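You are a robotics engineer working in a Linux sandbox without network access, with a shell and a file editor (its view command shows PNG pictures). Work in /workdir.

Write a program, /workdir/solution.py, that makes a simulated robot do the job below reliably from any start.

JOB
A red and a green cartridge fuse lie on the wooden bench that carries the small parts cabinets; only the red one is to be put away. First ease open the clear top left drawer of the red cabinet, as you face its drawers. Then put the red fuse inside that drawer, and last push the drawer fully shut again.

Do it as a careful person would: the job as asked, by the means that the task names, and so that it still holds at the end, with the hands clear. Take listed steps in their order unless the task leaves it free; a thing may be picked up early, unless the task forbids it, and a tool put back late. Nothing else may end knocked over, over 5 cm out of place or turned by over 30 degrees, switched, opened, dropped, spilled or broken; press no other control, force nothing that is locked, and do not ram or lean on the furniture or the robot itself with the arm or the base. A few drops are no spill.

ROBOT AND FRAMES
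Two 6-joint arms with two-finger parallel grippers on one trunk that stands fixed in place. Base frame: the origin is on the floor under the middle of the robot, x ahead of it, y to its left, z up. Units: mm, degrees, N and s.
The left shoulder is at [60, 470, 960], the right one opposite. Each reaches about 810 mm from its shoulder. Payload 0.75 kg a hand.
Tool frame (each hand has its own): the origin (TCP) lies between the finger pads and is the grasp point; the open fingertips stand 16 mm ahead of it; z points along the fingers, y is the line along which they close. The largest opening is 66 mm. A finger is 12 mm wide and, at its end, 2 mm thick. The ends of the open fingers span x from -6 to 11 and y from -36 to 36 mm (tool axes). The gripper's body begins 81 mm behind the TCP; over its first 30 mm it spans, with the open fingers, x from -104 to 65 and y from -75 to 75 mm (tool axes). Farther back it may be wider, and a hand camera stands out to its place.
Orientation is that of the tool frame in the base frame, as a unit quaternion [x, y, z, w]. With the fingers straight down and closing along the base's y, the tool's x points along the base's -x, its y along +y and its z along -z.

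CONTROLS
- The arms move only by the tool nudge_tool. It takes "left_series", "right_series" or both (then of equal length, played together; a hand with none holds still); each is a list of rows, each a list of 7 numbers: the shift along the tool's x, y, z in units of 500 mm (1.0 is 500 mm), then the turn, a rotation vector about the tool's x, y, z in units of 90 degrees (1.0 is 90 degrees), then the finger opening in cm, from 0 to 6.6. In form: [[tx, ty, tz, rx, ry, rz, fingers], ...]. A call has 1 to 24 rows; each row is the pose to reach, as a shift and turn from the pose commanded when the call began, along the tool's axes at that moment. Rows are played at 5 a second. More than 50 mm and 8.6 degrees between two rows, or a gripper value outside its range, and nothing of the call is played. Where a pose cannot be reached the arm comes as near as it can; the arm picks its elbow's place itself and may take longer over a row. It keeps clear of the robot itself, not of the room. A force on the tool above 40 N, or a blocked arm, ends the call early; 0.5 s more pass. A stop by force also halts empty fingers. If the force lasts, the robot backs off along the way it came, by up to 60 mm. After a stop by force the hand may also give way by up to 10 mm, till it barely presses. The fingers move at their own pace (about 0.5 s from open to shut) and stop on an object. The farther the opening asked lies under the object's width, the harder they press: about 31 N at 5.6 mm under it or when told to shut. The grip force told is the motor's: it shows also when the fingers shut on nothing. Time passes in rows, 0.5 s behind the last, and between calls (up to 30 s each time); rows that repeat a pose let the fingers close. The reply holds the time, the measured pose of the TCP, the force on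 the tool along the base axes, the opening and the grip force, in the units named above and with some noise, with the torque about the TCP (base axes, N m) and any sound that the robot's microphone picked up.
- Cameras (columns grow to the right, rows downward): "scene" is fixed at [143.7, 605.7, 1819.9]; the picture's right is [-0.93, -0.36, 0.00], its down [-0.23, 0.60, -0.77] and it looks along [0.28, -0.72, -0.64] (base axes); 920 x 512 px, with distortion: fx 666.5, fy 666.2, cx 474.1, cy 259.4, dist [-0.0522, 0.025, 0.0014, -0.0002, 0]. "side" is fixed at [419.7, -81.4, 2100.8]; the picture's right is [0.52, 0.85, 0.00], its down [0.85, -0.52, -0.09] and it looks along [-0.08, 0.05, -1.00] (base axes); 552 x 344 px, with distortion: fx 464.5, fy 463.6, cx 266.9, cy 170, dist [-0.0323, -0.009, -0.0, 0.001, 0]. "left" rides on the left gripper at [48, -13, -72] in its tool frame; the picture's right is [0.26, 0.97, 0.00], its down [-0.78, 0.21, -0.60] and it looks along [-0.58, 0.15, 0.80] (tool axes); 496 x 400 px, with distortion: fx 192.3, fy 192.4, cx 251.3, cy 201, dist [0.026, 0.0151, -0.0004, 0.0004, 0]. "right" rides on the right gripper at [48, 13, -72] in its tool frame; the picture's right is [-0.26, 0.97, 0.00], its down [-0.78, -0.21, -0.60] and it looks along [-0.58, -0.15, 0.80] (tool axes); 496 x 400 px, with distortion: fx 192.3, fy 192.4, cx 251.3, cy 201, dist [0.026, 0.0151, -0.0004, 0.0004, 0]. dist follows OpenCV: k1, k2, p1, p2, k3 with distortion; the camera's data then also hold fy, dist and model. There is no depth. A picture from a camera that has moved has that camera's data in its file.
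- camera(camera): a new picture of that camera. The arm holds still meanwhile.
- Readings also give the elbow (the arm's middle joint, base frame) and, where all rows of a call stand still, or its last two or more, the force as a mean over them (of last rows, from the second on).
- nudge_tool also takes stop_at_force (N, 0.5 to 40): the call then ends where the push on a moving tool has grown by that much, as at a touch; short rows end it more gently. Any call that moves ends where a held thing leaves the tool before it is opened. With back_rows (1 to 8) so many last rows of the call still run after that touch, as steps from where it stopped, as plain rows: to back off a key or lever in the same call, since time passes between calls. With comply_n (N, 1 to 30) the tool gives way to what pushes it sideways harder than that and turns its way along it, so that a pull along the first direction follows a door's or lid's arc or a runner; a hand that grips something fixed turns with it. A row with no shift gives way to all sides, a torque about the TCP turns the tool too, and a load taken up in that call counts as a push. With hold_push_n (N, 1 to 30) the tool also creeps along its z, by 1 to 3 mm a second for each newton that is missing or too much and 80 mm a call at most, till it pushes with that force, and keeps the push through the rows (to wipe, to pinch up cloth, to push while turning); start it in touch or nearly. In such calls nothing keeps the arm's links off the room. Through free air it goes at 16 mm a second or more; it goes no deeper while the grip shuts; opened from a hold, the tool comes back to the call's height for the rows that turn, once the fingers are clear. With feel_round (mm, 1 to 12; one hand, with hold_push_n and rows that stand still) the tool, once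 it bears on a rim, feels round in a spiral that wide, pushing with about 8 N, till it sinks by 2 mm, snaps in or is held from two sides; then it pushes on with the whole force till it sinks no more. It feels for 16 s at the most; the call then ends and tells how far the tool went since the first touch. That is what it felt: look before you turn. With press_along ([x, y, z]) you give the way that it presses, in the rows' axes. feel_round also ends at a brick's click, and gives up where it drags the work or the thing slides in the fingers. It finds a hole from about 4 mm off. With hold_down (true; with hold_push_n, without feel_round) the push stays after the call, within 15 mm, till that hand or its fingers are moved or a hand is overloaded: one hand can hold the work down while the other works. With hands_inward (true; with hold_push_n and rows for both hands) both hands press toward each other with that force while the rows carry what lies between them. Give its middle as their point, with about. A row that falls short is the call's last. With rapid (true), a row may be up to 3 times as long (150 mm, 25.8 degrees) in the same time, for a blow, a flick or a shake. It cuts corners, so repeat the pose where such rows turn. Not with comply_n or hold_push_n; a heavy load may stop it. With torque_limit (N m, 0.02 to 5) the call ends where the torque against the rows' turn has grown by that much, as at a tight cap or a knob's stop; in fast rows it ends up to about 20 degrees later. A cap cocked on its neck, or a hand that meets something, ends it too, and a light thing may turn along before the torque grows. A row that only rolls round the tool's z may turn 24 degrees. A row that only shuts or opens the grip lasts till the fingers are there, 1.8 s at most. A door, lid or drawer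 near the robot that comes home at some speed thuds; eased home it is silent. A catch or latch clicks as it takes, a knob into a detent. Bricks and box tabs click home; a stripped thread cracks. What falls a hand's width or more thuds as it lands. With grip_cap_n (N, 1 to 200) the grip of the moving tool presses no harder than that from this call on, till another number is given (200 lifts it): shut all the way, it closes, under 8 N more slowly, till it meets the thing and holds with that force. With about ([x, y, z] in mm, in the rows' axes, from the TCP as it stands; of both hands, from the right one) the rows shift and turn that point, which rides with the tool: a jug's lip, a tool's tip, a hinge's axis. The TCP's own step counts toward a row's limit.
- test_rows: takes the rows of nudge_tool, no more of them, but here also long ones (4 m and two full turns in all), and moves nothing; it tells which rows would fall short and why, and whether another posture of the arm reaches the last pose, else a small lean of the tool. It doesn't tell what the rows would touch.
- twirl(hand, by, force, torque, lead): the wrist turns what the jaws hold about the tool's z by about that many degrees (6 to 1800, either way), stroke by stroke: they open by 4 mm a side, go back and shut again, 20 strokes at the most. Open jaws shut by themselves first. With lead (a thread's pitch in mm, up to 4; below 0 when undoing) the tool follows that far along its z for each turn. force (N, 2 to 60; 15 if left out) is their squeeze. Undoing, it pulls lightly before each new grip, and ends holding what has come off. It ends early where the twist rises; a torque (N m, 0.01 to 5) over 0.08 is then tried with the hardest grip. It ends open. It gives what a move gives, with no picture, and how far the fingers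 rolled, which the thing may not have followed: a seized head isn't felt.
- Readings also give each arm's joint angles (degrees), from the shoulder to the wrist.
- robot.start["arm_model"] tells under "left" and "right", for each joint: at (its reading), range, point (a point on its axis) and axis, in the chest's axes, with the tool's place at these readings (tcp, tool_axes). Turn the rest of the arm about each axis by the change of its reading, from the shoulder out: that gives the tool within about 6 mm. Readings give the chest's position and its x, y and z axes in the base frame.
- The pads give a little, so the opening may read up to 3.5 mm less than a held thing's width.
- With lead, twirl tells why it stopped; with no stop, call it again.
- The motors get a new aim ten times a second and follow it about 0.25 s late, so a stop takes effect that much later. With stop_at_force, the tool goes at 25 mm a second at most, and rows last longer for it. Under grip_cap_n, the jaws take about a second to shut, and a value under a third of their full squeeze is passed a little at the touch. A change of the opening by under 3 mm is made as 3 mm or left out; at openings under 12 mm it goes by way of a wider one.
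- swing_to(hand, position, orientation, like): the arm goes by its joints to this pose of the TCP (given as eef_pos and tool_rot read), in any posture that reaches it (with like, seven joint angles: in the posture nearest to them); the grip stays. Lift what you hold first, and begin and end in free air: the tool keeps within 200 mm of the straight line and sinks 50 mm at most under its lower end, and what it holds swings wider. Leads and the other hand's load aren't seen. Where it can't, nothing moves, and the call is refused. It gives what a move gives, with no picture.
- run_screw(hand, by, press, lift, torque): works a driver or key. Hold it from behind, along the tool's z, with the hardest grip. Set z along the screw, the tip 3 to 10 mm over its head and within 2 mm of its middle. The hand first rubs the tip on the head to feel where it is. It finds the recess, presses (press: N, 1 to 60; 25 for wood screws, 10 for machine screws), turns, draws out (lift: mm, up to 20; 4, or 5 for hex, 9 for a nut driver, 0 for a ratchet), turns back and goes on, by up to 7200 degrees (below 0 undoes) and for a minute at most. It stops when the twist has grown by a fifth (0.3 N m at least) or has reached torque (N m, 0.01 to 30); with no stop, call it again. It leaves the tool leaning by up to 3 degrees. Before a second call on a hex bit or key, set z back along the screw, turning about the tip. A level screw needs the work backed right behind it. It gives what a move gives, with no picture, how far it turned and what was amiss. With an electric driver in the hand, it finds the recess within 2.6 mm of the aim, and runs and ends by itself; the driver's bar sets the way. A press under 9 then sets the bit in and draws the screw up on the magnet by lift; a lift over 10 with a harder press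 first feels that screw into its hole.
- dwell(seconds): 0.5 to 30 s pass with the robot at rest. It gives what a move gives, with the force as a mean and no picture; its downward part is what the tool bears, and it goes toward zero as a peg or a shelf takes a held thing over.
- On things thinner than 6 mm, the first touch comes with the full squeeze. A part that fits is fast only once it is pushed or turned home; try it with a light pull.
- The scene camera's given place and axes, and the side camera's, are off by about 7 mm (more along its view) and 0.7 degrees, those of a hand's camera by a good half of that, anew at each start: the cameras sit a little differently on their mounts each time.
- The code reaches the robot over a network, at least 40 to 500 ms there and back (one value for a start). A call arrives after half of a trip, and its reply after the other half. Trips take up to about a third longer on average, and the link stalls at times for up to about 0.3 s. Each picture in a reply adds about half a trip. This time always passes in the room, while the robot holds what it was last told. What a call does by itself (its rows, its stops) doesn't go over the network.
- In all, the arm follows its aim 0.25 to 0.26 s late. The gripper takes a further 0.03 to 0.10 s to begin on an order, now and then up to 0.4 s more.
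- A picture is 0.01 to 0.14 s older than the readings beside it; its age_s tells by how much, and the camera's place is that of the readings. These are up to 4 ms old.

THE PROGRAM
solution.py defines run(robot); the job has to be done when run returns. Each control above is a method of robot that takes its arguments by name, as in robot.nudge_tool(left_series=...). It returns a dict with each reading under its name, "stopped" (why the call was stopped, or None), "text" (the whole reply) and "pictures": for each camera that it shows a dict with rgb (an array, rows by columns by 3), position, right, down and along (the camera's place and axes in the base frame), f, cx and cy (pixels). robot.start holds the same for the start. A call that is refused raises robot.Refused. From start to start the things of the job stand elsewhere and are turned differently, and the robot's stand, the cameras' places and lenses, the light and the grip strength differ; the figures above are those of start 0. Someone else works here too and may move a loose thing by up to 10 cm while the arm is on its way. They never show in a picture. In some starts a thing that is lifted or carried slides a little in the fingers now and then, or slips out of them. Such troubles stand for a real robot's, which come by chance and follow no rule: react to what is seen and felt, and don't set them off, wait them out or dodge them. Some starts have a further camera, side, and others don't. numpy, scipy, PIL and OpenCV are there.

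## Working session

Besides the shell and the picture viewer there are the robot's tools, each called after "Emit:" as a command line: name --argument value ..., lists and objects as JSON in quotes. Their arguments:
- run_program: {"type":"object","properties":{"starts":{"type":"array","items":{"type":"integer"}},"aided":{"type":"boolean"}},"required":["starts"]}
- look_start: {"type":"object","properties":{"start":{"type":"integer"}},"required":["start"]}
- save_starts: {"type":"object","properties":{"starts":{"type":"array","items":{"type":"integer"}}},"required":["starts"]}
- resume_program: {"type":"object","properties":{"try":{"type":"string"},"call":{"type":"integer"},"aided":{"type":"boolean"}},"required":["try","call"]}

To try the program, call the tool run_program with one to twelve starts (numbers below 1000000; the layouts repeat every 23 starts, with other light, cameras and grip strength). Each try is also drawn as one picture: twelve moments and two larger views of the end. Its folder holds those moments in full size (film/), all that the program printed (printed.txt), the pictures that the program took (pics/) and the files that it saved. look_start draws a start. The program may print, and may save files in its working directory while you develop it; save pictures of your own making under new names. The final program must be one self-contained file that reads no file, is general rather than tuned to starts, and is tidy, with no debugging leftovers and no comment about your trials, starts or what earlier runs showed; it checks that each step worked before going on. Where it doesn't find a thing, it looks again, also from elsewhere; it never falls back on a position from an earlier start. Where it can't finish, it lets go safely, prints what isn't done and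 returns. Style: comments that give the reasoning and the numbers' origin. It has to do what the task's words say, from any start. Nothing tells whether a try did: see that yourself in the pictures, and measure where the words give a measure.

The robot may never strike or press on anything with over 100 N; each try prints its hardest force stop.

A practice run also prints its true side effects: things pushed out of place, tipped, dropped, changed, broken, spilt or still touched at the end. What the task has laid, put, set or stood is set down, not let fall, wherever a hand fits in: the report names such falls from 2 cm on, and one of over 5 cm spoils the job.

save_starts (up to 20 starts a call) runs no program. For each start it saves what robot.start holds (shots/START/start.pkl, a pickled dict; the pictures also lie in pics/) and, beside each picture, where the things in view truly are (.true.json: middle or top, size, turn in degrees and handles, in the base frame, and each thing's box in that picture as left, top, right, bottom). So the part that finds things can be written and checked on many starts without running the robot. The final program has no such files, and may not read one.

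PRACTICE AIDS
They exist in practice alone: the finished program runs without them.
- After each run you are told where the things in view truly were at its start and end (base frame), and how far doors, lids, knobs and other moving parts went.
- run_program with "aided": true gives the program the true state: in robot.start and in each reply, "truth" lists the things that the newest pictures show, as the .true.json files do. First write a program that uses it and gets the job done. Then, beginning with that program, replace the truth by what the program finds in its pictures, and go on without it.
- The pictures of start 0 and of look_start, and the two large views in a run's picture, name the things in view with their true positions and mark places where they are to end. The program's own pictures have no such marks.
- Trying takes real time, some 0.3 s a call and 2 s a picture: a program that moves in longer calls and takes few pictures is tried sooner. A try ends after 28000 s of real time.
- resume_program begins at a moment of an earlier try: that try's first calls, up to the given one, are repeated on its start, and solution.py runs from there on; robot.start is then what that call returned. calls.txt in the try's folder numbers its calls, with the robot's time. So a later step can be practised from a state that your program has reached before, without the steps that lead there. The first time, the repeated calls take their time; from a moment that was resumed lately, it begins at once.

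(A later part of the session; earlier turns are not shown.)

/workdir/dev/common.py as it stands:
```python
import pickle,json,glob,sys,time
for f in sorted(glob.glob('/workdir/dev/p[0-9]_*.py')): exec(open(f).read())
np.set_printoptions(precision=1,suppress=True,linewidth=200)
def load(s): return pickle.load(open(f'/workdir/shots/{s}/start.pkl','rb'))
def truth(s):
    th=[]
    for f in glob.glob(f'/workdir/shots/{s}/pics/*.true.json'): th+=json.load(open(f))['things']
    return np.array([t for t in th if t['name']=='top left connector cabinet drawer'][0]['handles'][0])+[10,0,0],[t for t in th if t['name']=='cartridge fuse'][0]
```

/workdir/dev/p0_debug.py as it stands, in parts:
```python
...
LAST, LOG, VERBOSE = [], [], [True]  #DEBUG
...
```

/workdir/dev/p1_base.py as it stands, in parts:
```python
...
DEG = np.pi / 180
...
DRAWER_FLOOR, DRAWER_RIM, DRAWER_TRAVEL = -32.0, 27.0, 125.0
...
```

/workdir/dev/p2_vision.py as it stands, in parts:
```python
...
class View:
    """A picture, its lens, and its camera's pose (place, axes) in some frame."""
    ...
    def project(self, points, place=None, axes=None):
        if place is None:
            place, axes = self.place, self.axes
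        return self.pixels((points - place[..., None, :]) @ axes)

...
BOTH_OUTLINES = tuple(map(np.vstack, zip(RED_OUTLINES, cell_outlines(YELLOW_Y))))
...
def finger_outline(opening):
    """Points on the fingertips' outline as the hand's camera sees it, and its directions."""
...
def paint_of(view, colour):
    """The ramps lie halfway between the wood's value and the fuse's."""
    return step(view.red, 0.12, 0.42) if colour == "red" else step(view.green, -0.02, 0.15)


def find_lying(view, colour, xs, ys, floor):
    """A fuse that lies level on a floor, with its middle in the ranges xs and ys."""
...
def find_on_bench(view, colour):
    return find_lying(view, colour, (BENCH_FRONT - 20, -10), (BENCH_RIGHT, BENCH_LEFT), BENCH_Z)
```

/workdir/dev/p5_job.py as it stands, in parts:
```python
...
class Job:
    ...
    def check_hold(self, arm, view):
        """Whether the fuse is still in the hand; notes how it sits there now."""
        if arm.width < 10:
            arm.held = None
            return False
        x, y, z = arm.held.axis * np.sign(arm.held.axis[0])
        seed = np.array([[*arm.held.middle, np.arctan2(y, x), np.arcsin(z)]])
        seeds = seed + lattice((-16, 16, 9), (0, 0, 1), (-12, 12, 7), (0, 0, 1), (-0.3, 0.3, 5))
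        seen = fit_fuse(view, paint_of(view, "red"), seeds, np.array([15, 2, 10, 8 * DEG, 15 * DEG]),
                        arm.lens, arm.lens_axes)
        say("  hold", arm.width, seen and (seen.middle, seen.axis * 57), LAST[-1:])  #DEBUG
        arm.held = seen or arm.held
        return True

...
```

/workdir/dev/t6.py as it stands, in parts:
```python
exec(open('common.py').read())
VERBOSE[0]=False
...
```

Emit:
run_program --starts '[0]'

```text
start 0: the program ran to its end; ended at 162 s after 74 calls; force stops 2, the hardest at 40 N; side effects: none; picture: runs/007_start0/film.png
truly, at the start (base frame, mm): top left connector cabinet drawer middle [613.0, -55.0, 1108.0], slid to 0.0 (shut 0.0, open 125.0); cartridge fuse middle [420.0, -23.0, 870.0], turned -157.0 degrees; top left terminal cabinet drawer middle [613.0, 395.0, 1108.0], slid to 0.0 (shut 0.0, open 125.0); wire nut middle [601.0, -363.0, 1103.0], turned 2.0 degrees; wire nut middle [603.0, -328.0, 1103.0], turned 3.0 degrees; top right connector cabinet drawer middle [613.0, -346.0, 1108.0], slid to 0.0 (shut 0.0, open 125.0); wire nut middle [597.0, -363.0, 1030.0], turned -4.0 degrees; second left terminal cabinet drawer middle [613.0, 395.0, 1035.0], slid to 0.0 (shut 0.0, open 125.0); second right connector cabinet drawer middle [613.0, -346.0, 1035.0], slid to 0.0 (shut 0.0, open 125.0); top second terminal cabinet drawer middle [613.0, 298.0, 1108.0], slid to 0.0 (shut 0.0, open 125.0); wire nut middle [610.0, -329.0, 1030.0], turned -5.0 degrees; third left terminal cabinet drawer middle [613.0, 395.0, 962.0], slid to 0.0 (shut 0.0, open 125.0); second second terminal cabinet drawer middle [613.0, 298.0, 1035.0], slid to 0.0 (shut 0.0, open 125.0); top third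 connector cabinet drawer middle [613.0, -249.0, 1108.0], slid to 0.0 (shut 0.0, open 125.0); third right connector cabinet drawer middle [613.0, -346.0, 962.0], slid to 0.0 (shut 0.0, open 125.0); second third connector cabinet drawer middle [613.0, -249.0, 1035.0], slid to 0.0 (shut 0.0, open 125.0)
truly, at the end (base frame, mm): top left connector cabinet drawer middle [613.0, -55.0, 1108.0], slid to -0.0 (shut 0.0, open 125.0); cartridge fuse middle [613.0, -52.0, 1101.0], turned -178.0 degrees; top left terminal cabinet drawer middle [613.0, 395.0, 1108.0], slid to 0.0 (shut 0.0, open 125.0); second left terminal cabinet drawer middle [613.0, 395.0, 1035.0], slid to 0.0 (shut 0.0, open 125.0); top right connector cabinet drawer middle [613.0, -346.0, 1108.0], slid to 0.0 (shut 0.0, open 125.0); top second terminal cabinet drawer middle [613.0, 298.0, 1108.0], slid to 0.0 (shut 0.0, open 125.0); second right connector cabinet drawer middle [613.0, -346.0, 1035.0], slid to 0.0 (shut 0.0, open 125.0); third left terminal cabinet drawer middle [613.0, 395.0, 962.0], slid to 0.0 (shut 0.0, open 125.0); second second terminal cabinet drawer middle [613.0, 298.0, 1035.0], slid to 0.0 (shut 0.0, open 125.0); top third connector cabinet drawer middle [613.0, -249.0, 1108.0], slid to 0.0 (shut 0.0, open 125.0); third right connector cabinet drawer middle [613.0, -346.0, 962.0], slid to 0.0 (shut 0.0, open 125.0); third second terminal cabinet drawer middle [613.0, 298.0, 962.0], slid to 0.0 (shut 0.0, open 125.0); second third connector cabinet drawer middle [613.0, -249.0, 1035.0], slid to 0.0 (shut 0.0, open 125.0); top third terminal cabinet drawer middle [613.0, 201.0, 1108.0], slid to 0.0 (shut 0.0, open 125.0); bottom left terminal cabinet drawer middle [613.0, 395.0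, 889.0], slid to 0.0 (shut 0.0, open 125.0); second third terminal cabinet drawer middle [613.0, 201.0, 1035.0], slid to 0.0 (shut 0.0, open 125.0)
truly, parts that move: top left connector cabinet drawer slides from 0 (shut) to 125 (open) mm: 0 at the start, 0 to 123.3 on the way, -0 at the end; top left terminal cabinet drawer slides from 0 (shut) to 125 (open) mm: 0 at the start, 0 to 0 on the way, 0 at the end; top right connector cabinet drawer slides from 0 (shut) to 125 (open) mm: 0 at the start, 0 to 0 on the way, 0 at the end; second left terminal cabinet drawer slides from 0 (shut) to 125 (open) mm: 0 at the start, 0 to 0 on the way, 0 at the end; second right connector cabinet drawer slides from 0 (shut) to 125 (open) mm: 0 at the start, 0 to 0 on the way, 0 at the end; top second terminal cabinet drawer slides from 0 (shut) to 125 (open) mm: 0 at the start, 0 to 0 on the way, 0 at the end; third left terminal cabinet drawer slides from 0 (shut) to 125 (open) mm: 0 at the start, 0 to 0 on the way, 0 at the end; second second terminal cabinet drawer slides from 0 (shut) to 125 (open) mm: 0 at the start, 0 to 0 on the way, 0 at the end
  8.8] [ 0.2 -8.9  1.1  1.  -3.7  0.6] [ 1.  0.  1. -0. -1.  0.]
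    move  [-63.4   4.2  14.5] err [ 0.1  1.8 -2.9] [ 0.4  4.1 -2.5  1.9  0.2  1.2] [-0.  1. -1. -0.  1. -0.]
    move  [-64.    2.5  17.9] err [-0.5  0.1  0.5] [ 0.5 -0.2 -0.7 -0.2  1.  -2.4] [-0. -1.  1. -1. -0. -0.]
    move T [-56.    0.6 -11.6] err [ 1. -1. -3.] [-0.6 -1.5  8.9 -2.4 -3.6 -7. ] [-1.  1.  1. -1.  0. -1.]
  down [ 1.  -0.9 -3. ]
  look 9 right None at [-54.7   0.9 -10.8] jump [0. 0. 0.] [0. 0. 0.] off [ 0.2  0.4 -0.3 -1.4 -2.5 -0.8]
    move  [-69.7   0.2  76.8] err [-1.  -0.6  7.3] [  0.5   1.2 -15.    0.3   4.5  -4.8] [ 1. -1. -1. -1. -0. -0.]
  look 10 right 52 at [-68.5   0.7  77.2] jump [-0.1  0.1  0.4] [0.2 0.  0.1] off [ 0.2  0.4 -0.4 -1.2 -2.5 -0.7]
  in drawer (array([-48.5,   2.8, -31.3]), 4) [(np.float32(0.77), np.float32(0.73))]
== shut_drawer
    route 1 gaps 37 37 44 bend 8 dq [ 21.1 -17.9  69.2 -58.1  -4.6 -27.1] minx -198
    move  [-197.4   -2.9    1. ] err [ 0.3 -2.9  0.9] [-1.4 -8.4  4.7  7.8 -6.1 -6.9] [-1. -1.  1. -1. -1. -1.]
  look 11 right 137 at [-198.2   -2.2    1.4] jump [-1.2 -0.2  1.2] [ 0.5 -0.6 -0.1] off [ 0.4  0.4 -0.4 -1.7 -2.  -0.1]
    move  [-168.8   -3.6    1.5] err [-1.2 -3.6  1.5] [-0.  -8.6  8.7  1.6 -1.3 -1.8] [-1.  1. -1. -1. -1. -1.]
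    move  [-167.4    1.3   -0.6] err [ 0.3  1.4 -0.6] [ 0.   2.3 -2.9  0.7 -0.9  1.1] [ 0.  1. -1. -1.  0.  0.]
  look 12 right 116 at [-166.8    2.    -2.1] jump [0.3 0.  0.3] [-0. -0. -0.] off [ 0.4  0.5 -0.5 -1.7 -2.  -0.2]
    move  [-167.2   -0.5   -0.8] err [ 0.5 -0.5 -0.8] [-1.2 -2.1  3.5  0.  -4.2  1.8] [ 0. -1.  1. -1.  0.  0.]
    move T [-41.1   0.   -0.7] err [-1.1  0.  -0.8] [ 0.8 -2.5  2.4  5.  -1.9 -7.1] [-1.  1. -1.  0. -1. -1.]
  look 13 right 85 at [-40.1   1.4   0.4] jump [0.7 0.  1.5] [ 0.1 -0.   0.1] off [ 0.3  0.4 -0.7 -1.6 -2.2 -0.3]
  STOPPED stopped in row 12 (right hand): the force on the tool passed its limit at 40 N (the readings are from after the stop); the commanded pose is now the measured one
  push -10 0.06004602929704106
  look 14 right 90 at [-19.2   1.3  -4.7] jump [ 0.5  0.3 -0.7] [-0.2 -0.1 -0.1] off [ 0.4  0.6 -0.8 -1.7 -2.  -0.5]
  gap 3.1776272092283193
    move T [-71.5   1.1  -4.9] err [ 1.7  1.1 -4.8] [-2.2  2.6  3.5 -2.4 -7.   1.3] [ 1. -1.  1.  0.  1.  1.]
    route 1 gaps 36 32 187 bend 12 dq [-61.7 -44.4   9.1  96.9  44.2 161.8] minx -242
    move  [-247.  -417.3   46.4] err [-5.5  3.   9.1] [ 14.7 -18.3  -3.   -9.2  -1.4  19.6] [-1. -1. -1.  1.  1.  1.]
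```

```bash
cd /workdir; cat runs/007_start0/printed.txt | cut -c1-190; grep -n "nudge" runs/007_start0/calls.txt | tail -8 | cut -c1-300
```

```text
    move  [ 276.2 -200.1 1234.8] err [-3.8 -0.1  4.8] [ 8.6 -1.6 -6.9 -6.2  6.3  2.9] [ 1.  1. -1. -1. -1.  1.]
cabinet (array([ 541.4,  -59.7, 1123. ]), np.float64(-0.028003418270848845)) lens [-2.2 -4.4  1.8]
  look 0 right 317 at [-271.1 -138.4  116. ] jump [-9.6  9.6  4.7] [ 0.6 -2.5 -0.9] off [ 1.7 -0.1 -0.2 -2.2 -1.2  0.5]
origin [ 558.   -71.2 1123.9] -1.6976892835215383
  fuse None [(np.float32(0.64), np.float32(0.36))] green None
  drawer plan right [-58.3   1.9 -14.4] [ 0.9 36.   2.2] cost 39 gap 2.5 strain 0.2 fall 3.7
  drawer plan left [-89.5  -2.7  -5.9] [ -8.5  62.9 -10.4] cost 1187 gap -7.7 strain 1.6 fall 15.6
== open_drawer
    route 1 gaps 264 42 42 bend 0 dq [  -4.6   29.3   16.6  -69.5  -39.3 -217.8] minx -271
    move  [-71.2  -2.6  -2.3] err [ 3.7 -2.7 -2.3] [-5.5  0.4  2.2 -0.  -4.9 -2.8] [-1.  1.  1. -1. -1. -1.]
  look 1 right 124 at [-65.9 -10.4  -7.8] jump [ 4.9 -8.8 -4.9] [-0.8  0.9 -0.7] off [ 0.3  0.1  0.3 -1.7 -2.   0. ]
    move  [-41.2  -3.6  -2.3] err [ 3.7 -3.6 -2.2] [-5.5 -0.2  2.   2.4 -3.4 -2.2] [-1.  1. -1. -1. -1. -1.]
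    move  [-40.8  -4.3   2.6] err [ 4.1 -4.3  2.6] [-5.4  0.6 -4.1 -0.7  2.4 -3. ] [ 1.  0. -1. -1.  1.  0.]
    move  [-42.6  -2.6   2.3] err [ 2.3 -2.6  2.3] [-3.2 -0.3 -2.  -1.7  1.3 -0.3] [ 1. -1.  1.  0. -1.  0.]
    move  [-44.2  -0.3   1.1] err [ 0.8 -0.3  1.1] [-0.9  0.2 -1.9  0.1 -0.4 -1.8] [ 1.  0.  1.  1. -0.  0.]
  look 2 right 96 at [-44.2   1.2   0.9] jump [-0.3  0.2  0.3] [-0.  -0.1  0. ] off [ 0.3  0.1  0.2 -1.9 -1.9  0.1]
    move  [-44.7  -1.   -1.4] err [ 0.3 -1.  -1.3] [-0.8 -0.5  3.3 -1.5 -0.2  0.5] [ 0. -1.  1.  0. -0.  0.]
    move  [-45.1   0.5  -0.5] err [-0.1  0.5 -0.4] [ 0.2  0.5  1.2 -3.  -0.5 -0.4] [ 1.  0. -1.  1.  0. -0.]
    move  [-19.4  -2.1  -1.7] err [ 0.5 -2.1 -1.7] [-1.2 -0.7  2.9  1.9  1.4 -0.1] [-1.  1. -1.  1. -1. -1.]
    move  [-19.9   2.   -1.8] err [ 0.1  2.  -1.8] [ 1.1  3.9 -4.7  3.1  0.1 -6.7] [ 1.  1. -1. -1. -0.  0.]
    move  [-19.1   0.4  -1.1] err [ 0.9  0.4 -1.1] [-0.7  2.3 -0.9 -2.4 -0.5 -0.9] [-1. -1.  1. -1. -0.  1.]
    move  [-20.2   0.9  -1.5] err [-0.2  0.9 -1.5] [ 0.7  1.9 -0.2 -0.9  0.5 -0.3] [ 1. -1.  1.  1.  0.  0.]
    move T [-133.2    0.5    0.5] err [-1.4  0.5  0.5] [ 2.  -0.3 -1.2  2.3  1.8 -2.1] [ 1. -1.  1.  1.  1.  1.]
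    move T [-142.5    0.5    0.7] err [-0.7  0.5  0.7] [ 0.9 -1.2 -0.6  1.8 -1.1 -3.6] [ 1. -1.  1.  0.  1.  1.]
  travel 122.71784828677028 2.6
    move T [-183.1   -1.1    4.1] err [-0.4 -1.1  4. ] [ 0.1 -4.9 -0.6  1.  -0.7 -3.2] [ 1. -1.  1.  1.  1.  0.]
== stow_fuse
  fuse None [(np.float32(0.44), np.float32(0.0))] green [-132.2  247.8 -253.6]
  fuse (array([-139.8,   58. , -254.9]), 25) [(np.float32(0.87), np.float32(0.76))] green [-132.2  247.8 -253.6]
= pick right True [-146.1   55.1 -251.3] [24.6 39.9  0. ] 12
    route 1 gaps 31 31 43 bend 5 dq [-10.7   1.2  -5.9  61.1 -28.8  36.5] minx -216
    move  [-183.4   34.8 -127.4] err [ 3.  -1.8  1.6] [-3.5 -1.5  0.2 -1.8 -0.9 -1.5] [-1.  1.  1.  1. -1.  1.]
  look 3 right 29 at [-185.3   38.3 -124.1] jump [-3.2  3.   2.6] [ 0.3 -0.1  0.5] off [ 0.7  0.  -0.  -1.7 -2.  -0.1]
  fuse None [(np.float32(0.52), np.float32(0.6))] green [ -97.8  240.6 -263.7]
  fuse None [(np.float32(0.46), np.float32(0.0))] green [-132.4  248.3 -256.1]
  fuse (array([-140.7,   59.4, -252.7]), 25) [(np.float32(0.86), np.float32(0.79))] green [-132.4  248.3 -256.1]
= pick right True [-147.    56.5 -249.1] [25.2 39.5 -0.1] 3
    route 1 gaps 41 41 44 bend 0 dq [ 0.1  0.2 -0.1  1.2  1.3 -1.7] minx -189
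    move  [-189.2   33.3 -128. ] err [-0.5 -2.5  0.4] [-0.2 -4.   5.4 -1.9  0.1  1.8] [ 0.  0. -0.  1.  1. -0.]
  look 4 right None at [-188.2   33.9 -127.2] jump [0. 0. 0.] [0. 0. 0.] off [ 0.7  0.  -0.  -1.7 -2.  -0.1]
  fuse (array([-123.5,   33.4, -256.5]), 16) [(np.float32(0.68), np.float32(0.53))] green [ -99.5  237.7 -260.8]
  grasp [-130.1   31.5 -252.9] [15.9 40.   0. ]
    route 1 gaps 43 39 39 bend 0 dq [ -3.4  10.    1.4 -10.   -7.   17. ] minx -188
    move  [-143.7   26.5 -210.1] err [ 1.2 -0.8  0.5] [-1.3 -0.5  0.2 -1.2 -0.4 -0.4] [-1.  1.  1. -1. -1.  1.]
  look 5 right None at [-142.3   26.8 -209.1] jump [0. 0. 0.] [0. 0. 0.] off [ 0.7  0.  -0.  -1.7 -2.  -0.1]
  fuse (array([-122.1,   32.8, -258.8]), 23) [(np.float32(0.81), np.float32(0.95))] green [-102.1  236.8 -260. ]
  grasp [-128.3   30.2 -255.2] [23.1 40.3 -0. ]
    move  [-136.9   27.6 -231.1] err [-0.4  1.  -0.2] [ 1.6  1.9 -2.8 -0.8  3.3  1.1] [-1.  1.  1. -1. -1. -1.]
    move T [-128.9   31.1 -246.9] err [-0.5  1.  12.2] [  2.1 -14.1   3.2  -4.7   2.2   3.6] [-1.  1. -1. -1. -1.  1.]
  STOPPED stopped in row 1 (right hand): the force on the tool passed its limit at 40 N (the readings are from after the stop); the commanded pose is now the measured one
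  gripped 30.0 [-0.5  3.   8.2]
    move  [-145.1   19.8 -205.8] err [ 0.8 -2.8 -3.1] [-1.3  2.8 -0.3  0.8  6.1  8. ] [ 1. -1.  1.  1.  1. -1.]
  look 6 right None at [-144.    20.7 -205.2] jump [0. 0. 0.] [0. 0. 0.] off [ 0.7  0.  -0.  -1.7 -2.  -0.1]
  hold 16.6 (array([-4.1, -1. , 12.5]), array([46.9,  0.6, 32.4])) [(np.float32(0.86), np.float32(0.95))]
  drawer plan right [-59.5   1.4  -7. ] [-1.3 36.9  5.2] cost 34 gap 2.6 strain 0.1 fall 2.7
    route 1 gaps 32 15 15 bend 29 dq [ -4.2   7.3 -63.1   8.   45.3 -14.8] minx -144
    move  [-71.8   3.5  63.5] err [ 2.1  2.6 -7.4] [ -0.1  14.3 -13.4   0.2   7.4  -3.7] [-1.  1.  1.  1.  1.  1.]
  look 7 right 51 at [-68.9   2.9  61.9] jump [ 2.  -1.1 -2.2] [-0.2 -0.2  0.3] off [ 0.4  0.3 -0.2 -1.6 -2.5 -0.6]
  hold 16.6 (array([-4. , -0.4, 12.4]), array([43.3,  1.2, 37.1])) [(np.float32(0.7), np.float32(0.77))]
  drawer plan right [-56.9   1.5  -8.5] [ 1.1 40.1  0.9] cost 34 gap 2.9 strain 0.0 fall 1.5
    move  [-69.1   2.6  70.5] err [-0.4  1.8  1.1] [  1.2   5.6 -12.    0.8   3.8  -7.3] [ 1. -1.  1. -1. -1.  1.]
    move  [-68.    1.6  72.2] err [0.7 0.8 2.7] [ -0.1   4.2 -11.3  -0.1   1.4  -4.5] [-1. -1.  1. -0. -1.  1.]
    move  [-67.7   2.2  71.6] err [1.  1.3 2.1] [-0.1 -0.1 -1.2 -0.6 -5.9  6. ] [ 0. -1.  1.  0. -0.  1.]
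    move  [-68.3   1.1  69.3] err [ 0.4  0.2 -0.1] [ 0.7 -0.2  2.2 -3.5 -2.1 -0.2] [ 0.  0.  1.  0.  1. -1.]
    move  [-64.1   1.7  27.3] err [-0.5 -0.7  9.6] [ 0.8 -6.2 -3.8 -2.7 -3.3  2.3] [-1.  1. -1.  1.  1.  0.]
  look 8 right 39 at [-62.4   1.1  27.5] jump [ 0.4 -1.2 -0.3] [0.1 0.1 0.1] off [ 0.2  0.4 -0.3 -1.4 -2.5 -0.8]
  hold 16.6 (array([-3.5, -0.5, 11.4]), array([41.9,  0.7, 38.6])) [(np.float32(0.81), np.float32(0.82))]
    move  [-64.9   1.4  26.4] err [-1.4 -0.9  8.8] [ 0.2 -8.9  1.1  1.  -3.7  0.6] [ 1.  0.  1. -0. -1.  0.]
    move  [-63.4   4.2  14.5] err [ 0.1  1.8 -2.9] [ 0.4  4.1 -2.5  1.9  0.2  1.2] [-0.  1. -1. -0.  1. -0.]
    move  [-64.    2.5  17.9] err [-0.5  0.1  0.5] [ 0.5 -0.2 -0.7 -0.2  1.  -2.4] [-0. -1.  1. -1. -0. -0.]
    move T [-56.    0.6 -11.6] err [ 1. -1. -3.] [-0.6 -1.5  8.9 -2.4 -3.6 -7. ] [-1.  1.  1. -1.  0. -1.]
  down [ 1.  -0.9 -3. ]
  look 9 right None at [-54.7   0.9 -10.8] jump [0. 0. 0.] [0. 0. 0.] off [ 0.2  0.4 -0.3 -1.4 -2.5 -0.8]
    move  [-69.7   0.2  76.8] err [-1.  -0.6  7.3] [  0.5   1.2 -15.    0.3   4.5  -4.8] [ 1. -1. -1. -1. -0. -0.]
  look 10 right 52 at [-68.5   0.7  77.2] jump [-0.1  0.1  0.4] [0.2 0.  0.1] off [ 0.2  0.4 -0.4 -1.2 -2.5 -0.7]
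  in drawer (array([-48.5,   2.8, -31.3]), 4) [(np.float32(0.77), np.float32(0.73))]
== shut_drawer
    route 1 gaps 37 37 44 bend 8 dq [ 21.1 -17.9  69.2 -58.1  -4.6 -27.1] minx -198
    move  [-197.4   -2.9    1. ] err [ 0.3 -2.9  0.9] [-1.4 -8.4  4.7  7.8 -6.1 -6.9] [-1. -1.  1. -1. -1. -1.]
  look 11 right 137 at [-198.2   -2.2    1.4] jump [-1.2 -0.2  1.2] [ 0.5 -0.6 -0.1] off [ 0.4  0.4 -0.4 -1.7 -2.  -0.1]
    move  [-168.8   -3.6    1.5] err [-1.2 -3.6  1.5] [-0.  -8.6  8.7  1.6 -1.3 -1.8] [-1.  1. -1. -1. -1. -1.]
    move  [-167.4    1.3   -0.6] err [ 0.3  1.4 -0.6] [ 0.   2.3 -2.9  0.7 -0.9  1.1] [ 0.  1. -1. -1.  0.  0.]
  look 12 right 116 at [-166.8    2.    -2.1] jump [0.3 0.  0.3] [-0. -0. -0.] off [ 0.4  0.5 -0.5 -1.7 -2.  -0.2]
    move  [-167.2   -0.5   -0.8] err [ 0.5 -0.5 -0.8] [-1.2 -2.1  3.5  0.  -4.2  1.8] [ 0. -1.  1. -1.  0.  0.]
    move T [-41.1   0.   -0.7] err [-1.1  0.  -0.8] [ 0.8 -2.5  2.4  5.  -1.9 -7.1] [-1.  1. -1.  0. -1. -1.]
  look 13 right 85 at [-40.1   1.4   0.4] jump [0.7 0.  1.5] [ 0.1 -0.   0.1] off [ 0.3  0.4 -0.7 -1.6 -2.2 -0.3]
  STOPPED stopped in row 12 (right hand): the force on the tool passed its limit at 40 N (the readings are from after the stop); the commanded pose is now the measured one
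  push -10 0.06004602929704106
  look 14 right 90 at [-19.2   1.3  -4.7] jump [ 0.5  0.3 -0.7] [-0.2 -0.1 -0.1] off [ 0.4  0.6 -0.8 -1.7 -2.  -0.5]
  gap 3.1776272092283193
    move T [-71.5   1.1  -4.9] err [ 1.7  1.1 -4.8] [-2.2  2.6  3.5 -2.4 -7.   1.3] [ 1. -1.  1.  0.  1.  1.]
    route 1 gaps 36 32 187 bend 12 dq [-61.7 -44.4   9.1  96.9  44.2 161.8] minx -242
    move  [-247.  -417.3   46.4] err [-5.5  3.   9.1] [ 14.7 -18.3  -3.   -9.2  -1.4  19.6] [-1. -1. -1.  1.  1.  1.]
65:65 134.4 s nudge_tool
66:66 137.6 s nudge_tool
68:68 141.2 s nudge_tool
70:70 144.2 s nudge_tool
71:71 148.8 s nudge_tool
72:72 153.2 s nudge_tool
73:73 157.5 s nudge_tool
74:74 161.6 s nudge_tool
```

View /workdir/runs/007_start0/film.png

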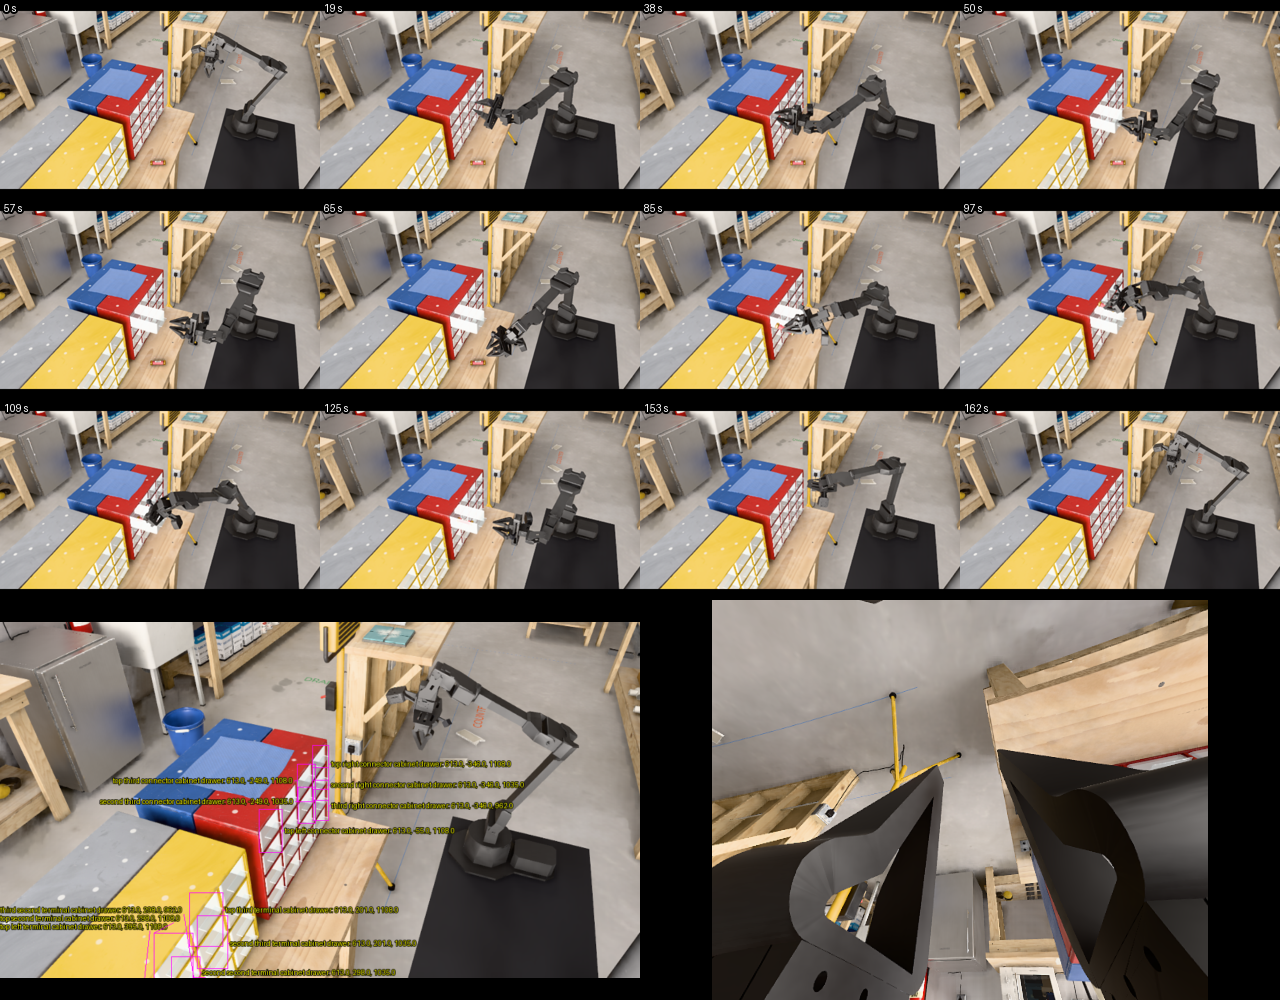

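```bash
cd /workdir/dev; cat >> common.py <<'E'
def getlog(run): return pickle.load(open(glob.glob(f'/workdir/runs/{run:03d}_*')[0]+'/log.pkl','rb'))
def looks(run): return [e for e in getlog(run) if e['kind']=='look']
def view_of(e):
    return View(dict(rgb=e['rgb'],position=e['place'],right=e['axes'][:,0],down=e['axes'][:,1],along=e['axes'][:,2],f=e['focus'][0],fy=e['focus'][1],cx=e['centre'][0],cy=e['centre'][1],dist=e['dist']))
def montage(ims,name,cols=3):
    ims=list(ims)
    while len(ims)%cols: ims.append(ims[0]*0)
    cv2.imwrite('/workdir/v/'+name,np.vstack([np.hstack(ims[i:i+cols]) for i in range(0,len(ims),cols)])[...,::-1])
E
cat > show.py <<'E'
exec(open('common.py').read())
run=int(sys.argv[1]); L=looks(run); ims=[]
for i in map(int,sys.argv[2:]):
    e=L[i]; v=view_of(e); im=e['rgb'].copy()
    uv,seen=v.project(BOTH_OUTLINES[0])
    for p in uv[seen]: im[int(p[1]+.5),int(p[0]+.5)]=(0,255,255)
    for p in v.project(finger_outline(e['width'])[0],e['lens'],e['lens_axes'])[0]:
        if 0<p[0]<495 and 0<p[1]<399: im[int(p[1]+.5),int(p[0]+.5)]=(255,0,255)
    cv2.putText(im,f"{i} n={e['n']}",(4,390),0,.6,(0,255,0),2); ims.append(im)
montage(ims,'a.png',3)
E
python show.py 7 0 3 4 5 6 7 8 9 10
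```

```text
(no output)
```

View /workdir/v/a.png

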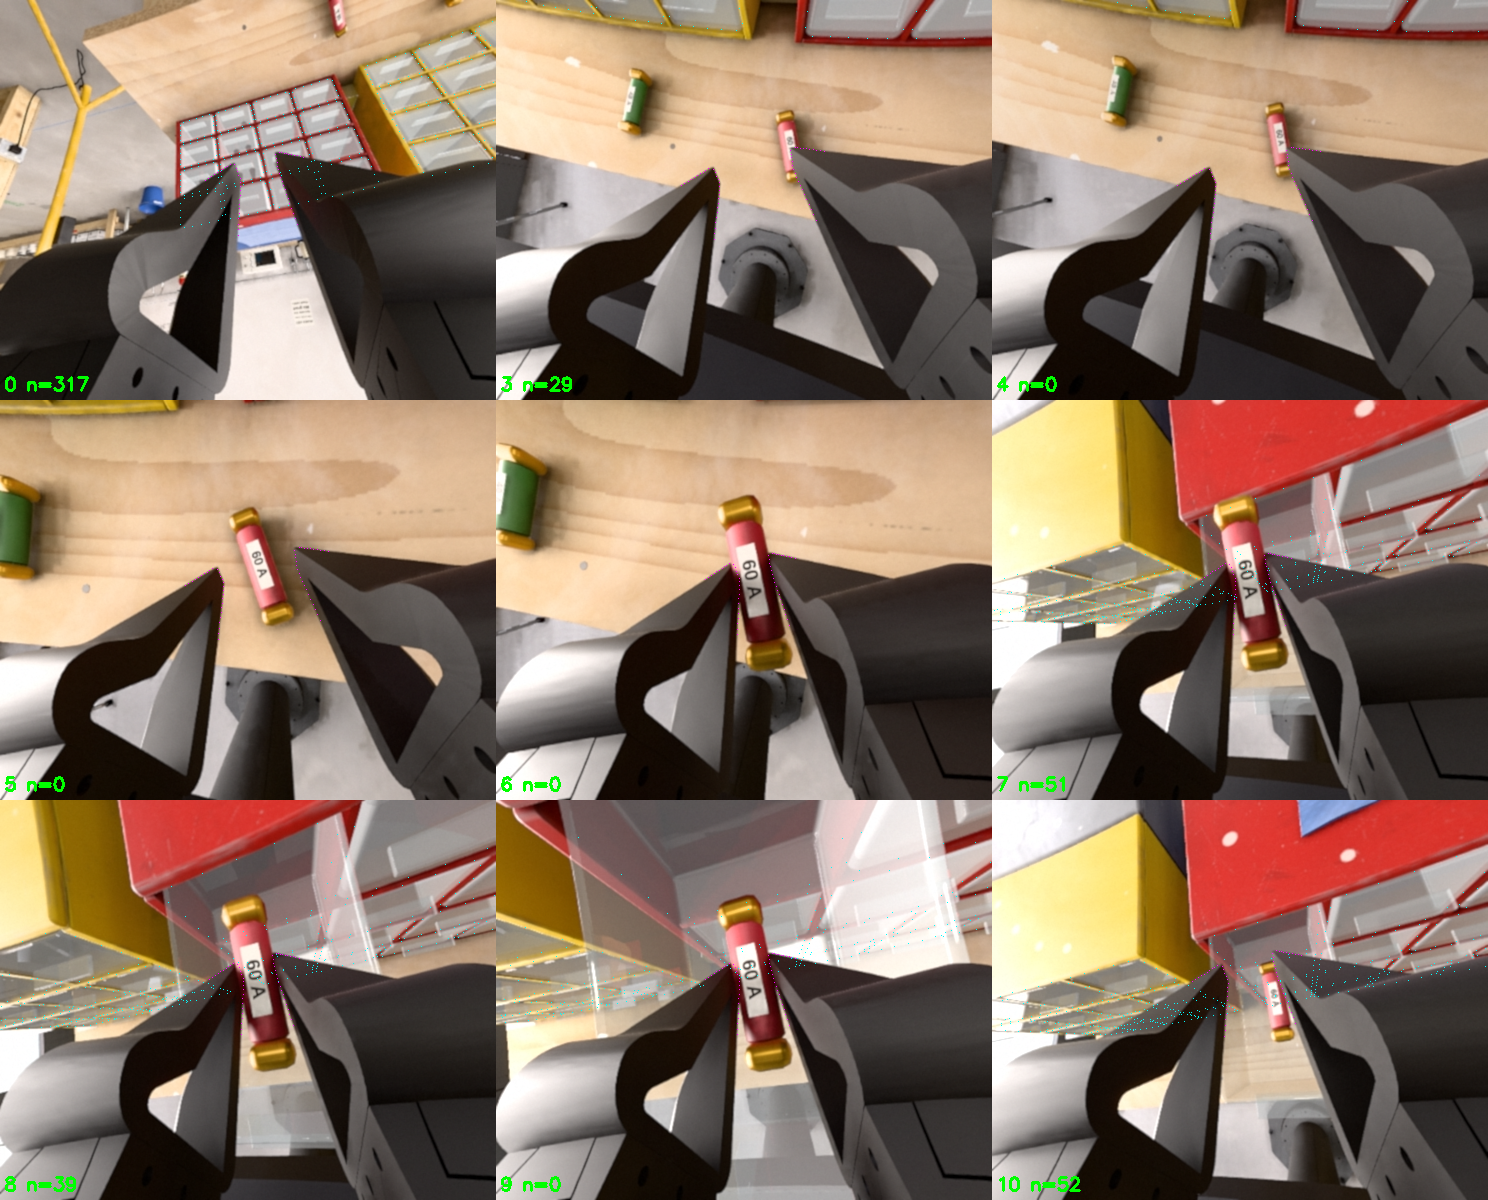

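```bash
cd /workdir/dev; cat > t7.py <<'E'
exec(open('common.py').read())
np.set_printoptions(precision=2)
L=looks(7)
# measure the body's outline along and across the fuse at the true place
e=L[5]; v=view_of(e)
for BODY_HALF,BODY_RADIUS in ((28,9),(27,8.5),(26.5,8.5),(26,8.5),(26,8),(27,8)):
    out=[]
    for i in (4,5):
        v=view_of(L[i]); f=find_on_bench(v,'red'); out+=[f and f.middle,LAST[-1]]
    v=view_of(L[10]); f=find_lying(v,'red',(-122,0),(-35,35),DRAWER_FLOOR); out+=[f and f.middle,LAST[-1]]
    print(BODY_HALF,BODY_RADIUS,*out)
ims=[]
for i in (5,6,8):
    v=view_of(L[i]); c=lambda a: cv2.resize(a[70:290,200:320],None,fx=3,fy=3,interpolation=cv2.INTER_NEAREST)
    ims+=[c(L[i]['rgb']),c(np.repeat((paint_of(v,'red')*255).astype('uint8')[...,None],3,2))]
montage(ims[:4],'a.png',4)
last=None
for m in getlog(7):
    if m['kind']=='move':
        if last is not None and not m['touch']:
            lag=np.where(m['way']>0,m['lag'][0],m['lag'][1])+m['reading']-m['goal']
            print(' '.join('%+5.1f:%+5.2f|'%((m['reading'][j]-last[j])/DEG,lag[j]/DEG) if m['way'][j] else ' '*11+'|' for j in range(6)),m['way'][:3],(m['reading']/DEG)[1:3].round())
        last=m['reading']
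E
python t7.py
```

```text
28 9 [-124.17   33.07 -254.74] (np.float32(0.67), np.float32(0.56)) [-122.5    32.75 -257.79] (np.float32(0.82), np.float32(0.96)) [-49.03   2.86 -30.13] (np.float32(0.76), np.float32(0.73))
27 8.5 [-123.87   32.96 -253.18] (np.float32(0.72), np.float32(0.51)) [-122.88   32.33 -253.24] (np.float32(0.81), np.float32(0.93)) [-50.08   2.25 -25.8 ] (np.float32(0.79), np.float32(0.73))
26.5 8.5 [-123.9    33.1  -251.95] (np.float32(0.72), np.float32(0.49)) [-123.81   31.83 -250.28] (np.float32(0.82), np.float32(0.95)) [-50.39   2.2  -24.14] (np.float32(0.77), np.float32(0.71))
26 8.5 [-126.13   33.04 -247.04] (np.float32(0.68), np.float32(0.49)) [-123.84   31.79 -249.6 ] (np.float32(0.82), np.float32(0.94)) [-50.48   2.07 -22.52] (np.float32(0.76), np.float32(0.7))
26 8 [-123.79   31.86 -252.2 ] (np.float32(0.78), np.float32(0.55)) [-124.14   31.5  -248.37] (np.float32(0.83), np.float32(0.95)) [-51.5    1.64 -19.92] (np.float32(0.79), np.float32(0.71))
27 8 [-121.86   32.11 -256.92] (np.float32(0.77), np.float32(0.52)) [-122.11   31.26 -255.31] (np.float32(0.7), np.float32(0.98)) [-50.07   1.79 -24.68] (np.float32(0.81), np.float32(0.73))
 -5.1:+0.14| +29.2:-0.08| +17.1:+0.02| -69.5:-0.20| -40.0:+0.40| -217.9:-0.08| [-1.  1.  1.] [-55.  72.]
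 -2.3:+0.14|  +3.3:-0.09|  -5.8:+0.61|  -0.5:+0.04|  -2.8:+0.06|  -0.9:-0.13| [-1.  1. -1.] [-51.  66.]
 +0.0:+0.15|            |  -0.6:+0.20|  -0.3:-0.03|  +0.6:-0.01|            | [ 1.  0. -1.] [-51.  65.]
 +0.2:-0.16|  -0.1:+2.27|  +0.2:-0.18|            |  -0.1:+0.19|            | [ 1. -1.  1.] [-51.  65.]
 +0.2:-0.25|            |  +0.0:-0.37|  +0.2:-0.19|            |            | [1. 0. 1.] [-51.  65.]
           |  -0.1:+2.22|  +0.5:-0.04|            |            |            | [ 0. -1.  1.] [-51.  66.]
 +0.1:-0.24|            |  -0.2:+0.32|  -0.1:-0.49|            |            | [ 1.  0. -1.] [-51.  66.]
 -2.6:+0.57|  +2.6:-0.16|  -4.3:+0.60|  +0.8:-0.31|  -2.5:+0.34|  -1.7:+0.08| [-1.  1. -1.] [-49.  61.]
 +0.2:-0.13|  +0.5:+0.24|  -0.8:+0.14|  +0.1:+0.28|            |            | [ 1.  1. -1.] [-48.  61.]
 -0.2:+0.50|  -0.2:+2.45|  +0.4:-0.13|  -0.6:+0.04|            |  +0.6:+0.00| [-1. -1.  1.] [-48.  61.]
 +0.1:-0.06|  -0.0:+2.64|  +0.1:-0.15|  +0.2:-0.39|            |            | [ 1. -1.  1.] [-48.  61.]
-11.0:+0.16|  +1.0:+0.08|  -5.8:-0.14| +60.9:-0.57| -28.9:+0.25| +36.4:-0.14| [-1.  1.  1.] [-61.  76.]
           |            |            |  +1.0:-0.76|  +1.5:-0.00|            | [ 0.  0. -0.] [-61.  76.]
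 -3.6:+0.02| +10.2:+0.03|  +0.9:-0.11| -10.1:-0.08|  -6.7:+0.22| +16.9:-0.19| [-1.  1.  1.] [-51.  77.]
 -2.1:+0.19|  +0.9:+0.22|  +3.1:-0.40|  -0.5:-0.17|  -8.5:+0.55|  -5.1:+0.21| [-1.  1.  1.] [-50.  80.]
 +1.1:-0.19|  -6.3:+2.92|  +1.2:-0.43|  +6.7:-0.68|  +5.9:+0.60|  -6.1:+1.01| [ 1. -1.  1.] [-54.  81.]
 -4.2:+0.18|  +8.9:+1.66| -64.8:-1.77|  +8.2:-0.65| +46.1:+1.35| -15.6:-0.56| [-1.  1.  1.] [-45.  16.]
 +1.1:-0.07|  -0.2:+3.48|  +0.5:-2.90|  -4.3:-0.09|  -1.2:+1.63|  -0.1:-1.29| [ 1. -1.  1.] [-45.  16.]
 -0.1:+0.17|  -0.1:+3.90|  +0.1:-2.83|            |  -0.2:+1.77|  +0.3:-1.73| [-1. -1.  1.] [-45.  17.]
           |  -0.4:+3.79|  +1.0:-1.82|            |            |  +1.1:-1.10| [ 0. -1.  1.] [-46.  18.]
           |            |  +0.3:-1.48|            |  +0.4:+1.04|  -0.6:+0.99| [0. 0. 1.] [-46.  18.]
 -1.8:+0.25|  +2.9:+0.93|  -0.6:-0.24|  +5.7:-0.93|  +3.2:+0.71|            | [-1.  1. -1.] [-43.  17.]
 +0.1:-0.04|            |  -0.4:-1.36|            |  +0.4:+1.38|            | [1. 0. 1.] [-42.  17.]
           |  +1.3:+1.33|  -0.4:-0.49|            |  +0.4:+0.73|            | [-0.  1. -1.] [-41.  16.]
           |  -0.4:+3.78|  +0.2:-1.44|  -0.2:-0.11|            |            | [-0. -1.  1.] [-42.  17.]
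 +2.8:+0.00|  -5.4:+3.90|  -2.5:-1.90|  -6.3:-0.08|            |            | [ 1. -1. -1.] [-45.  15.]
+20.9:+0.10| -17.7:+2.96| +67.7:-0.96| -57.2:+0.70|  -4.4:+0.76| -28.5:+0.30| [-1. -1.  1.] [-63.  83.]
 -3.9:+0.10|  +1.3:+0.47|  -1.8:+0.47|  -1.4:+0.86|  -3.6:+0.64|  -0.6:+0.12| [-1.  1. -1.] [-61.  81.]
           |  +1.1:+0.71|  -1.2:+0.18|  -0.1:+0.93|            |            | [ 0.  1. -1.] [-60.  80.]
           |  -0.5:+2.75|  +0.7:-0.61|  -0.1:+0.93|            |            | [ 0. -1.  1.] [-61.  81.]
-60.3:+1.57| -46.2:+0.92|  +8.8:-0.12| +96.0:-1.84| +44.1:+0.60| +163.7:+0.87| [-1. -1. -1.] [-100.   79.]
```

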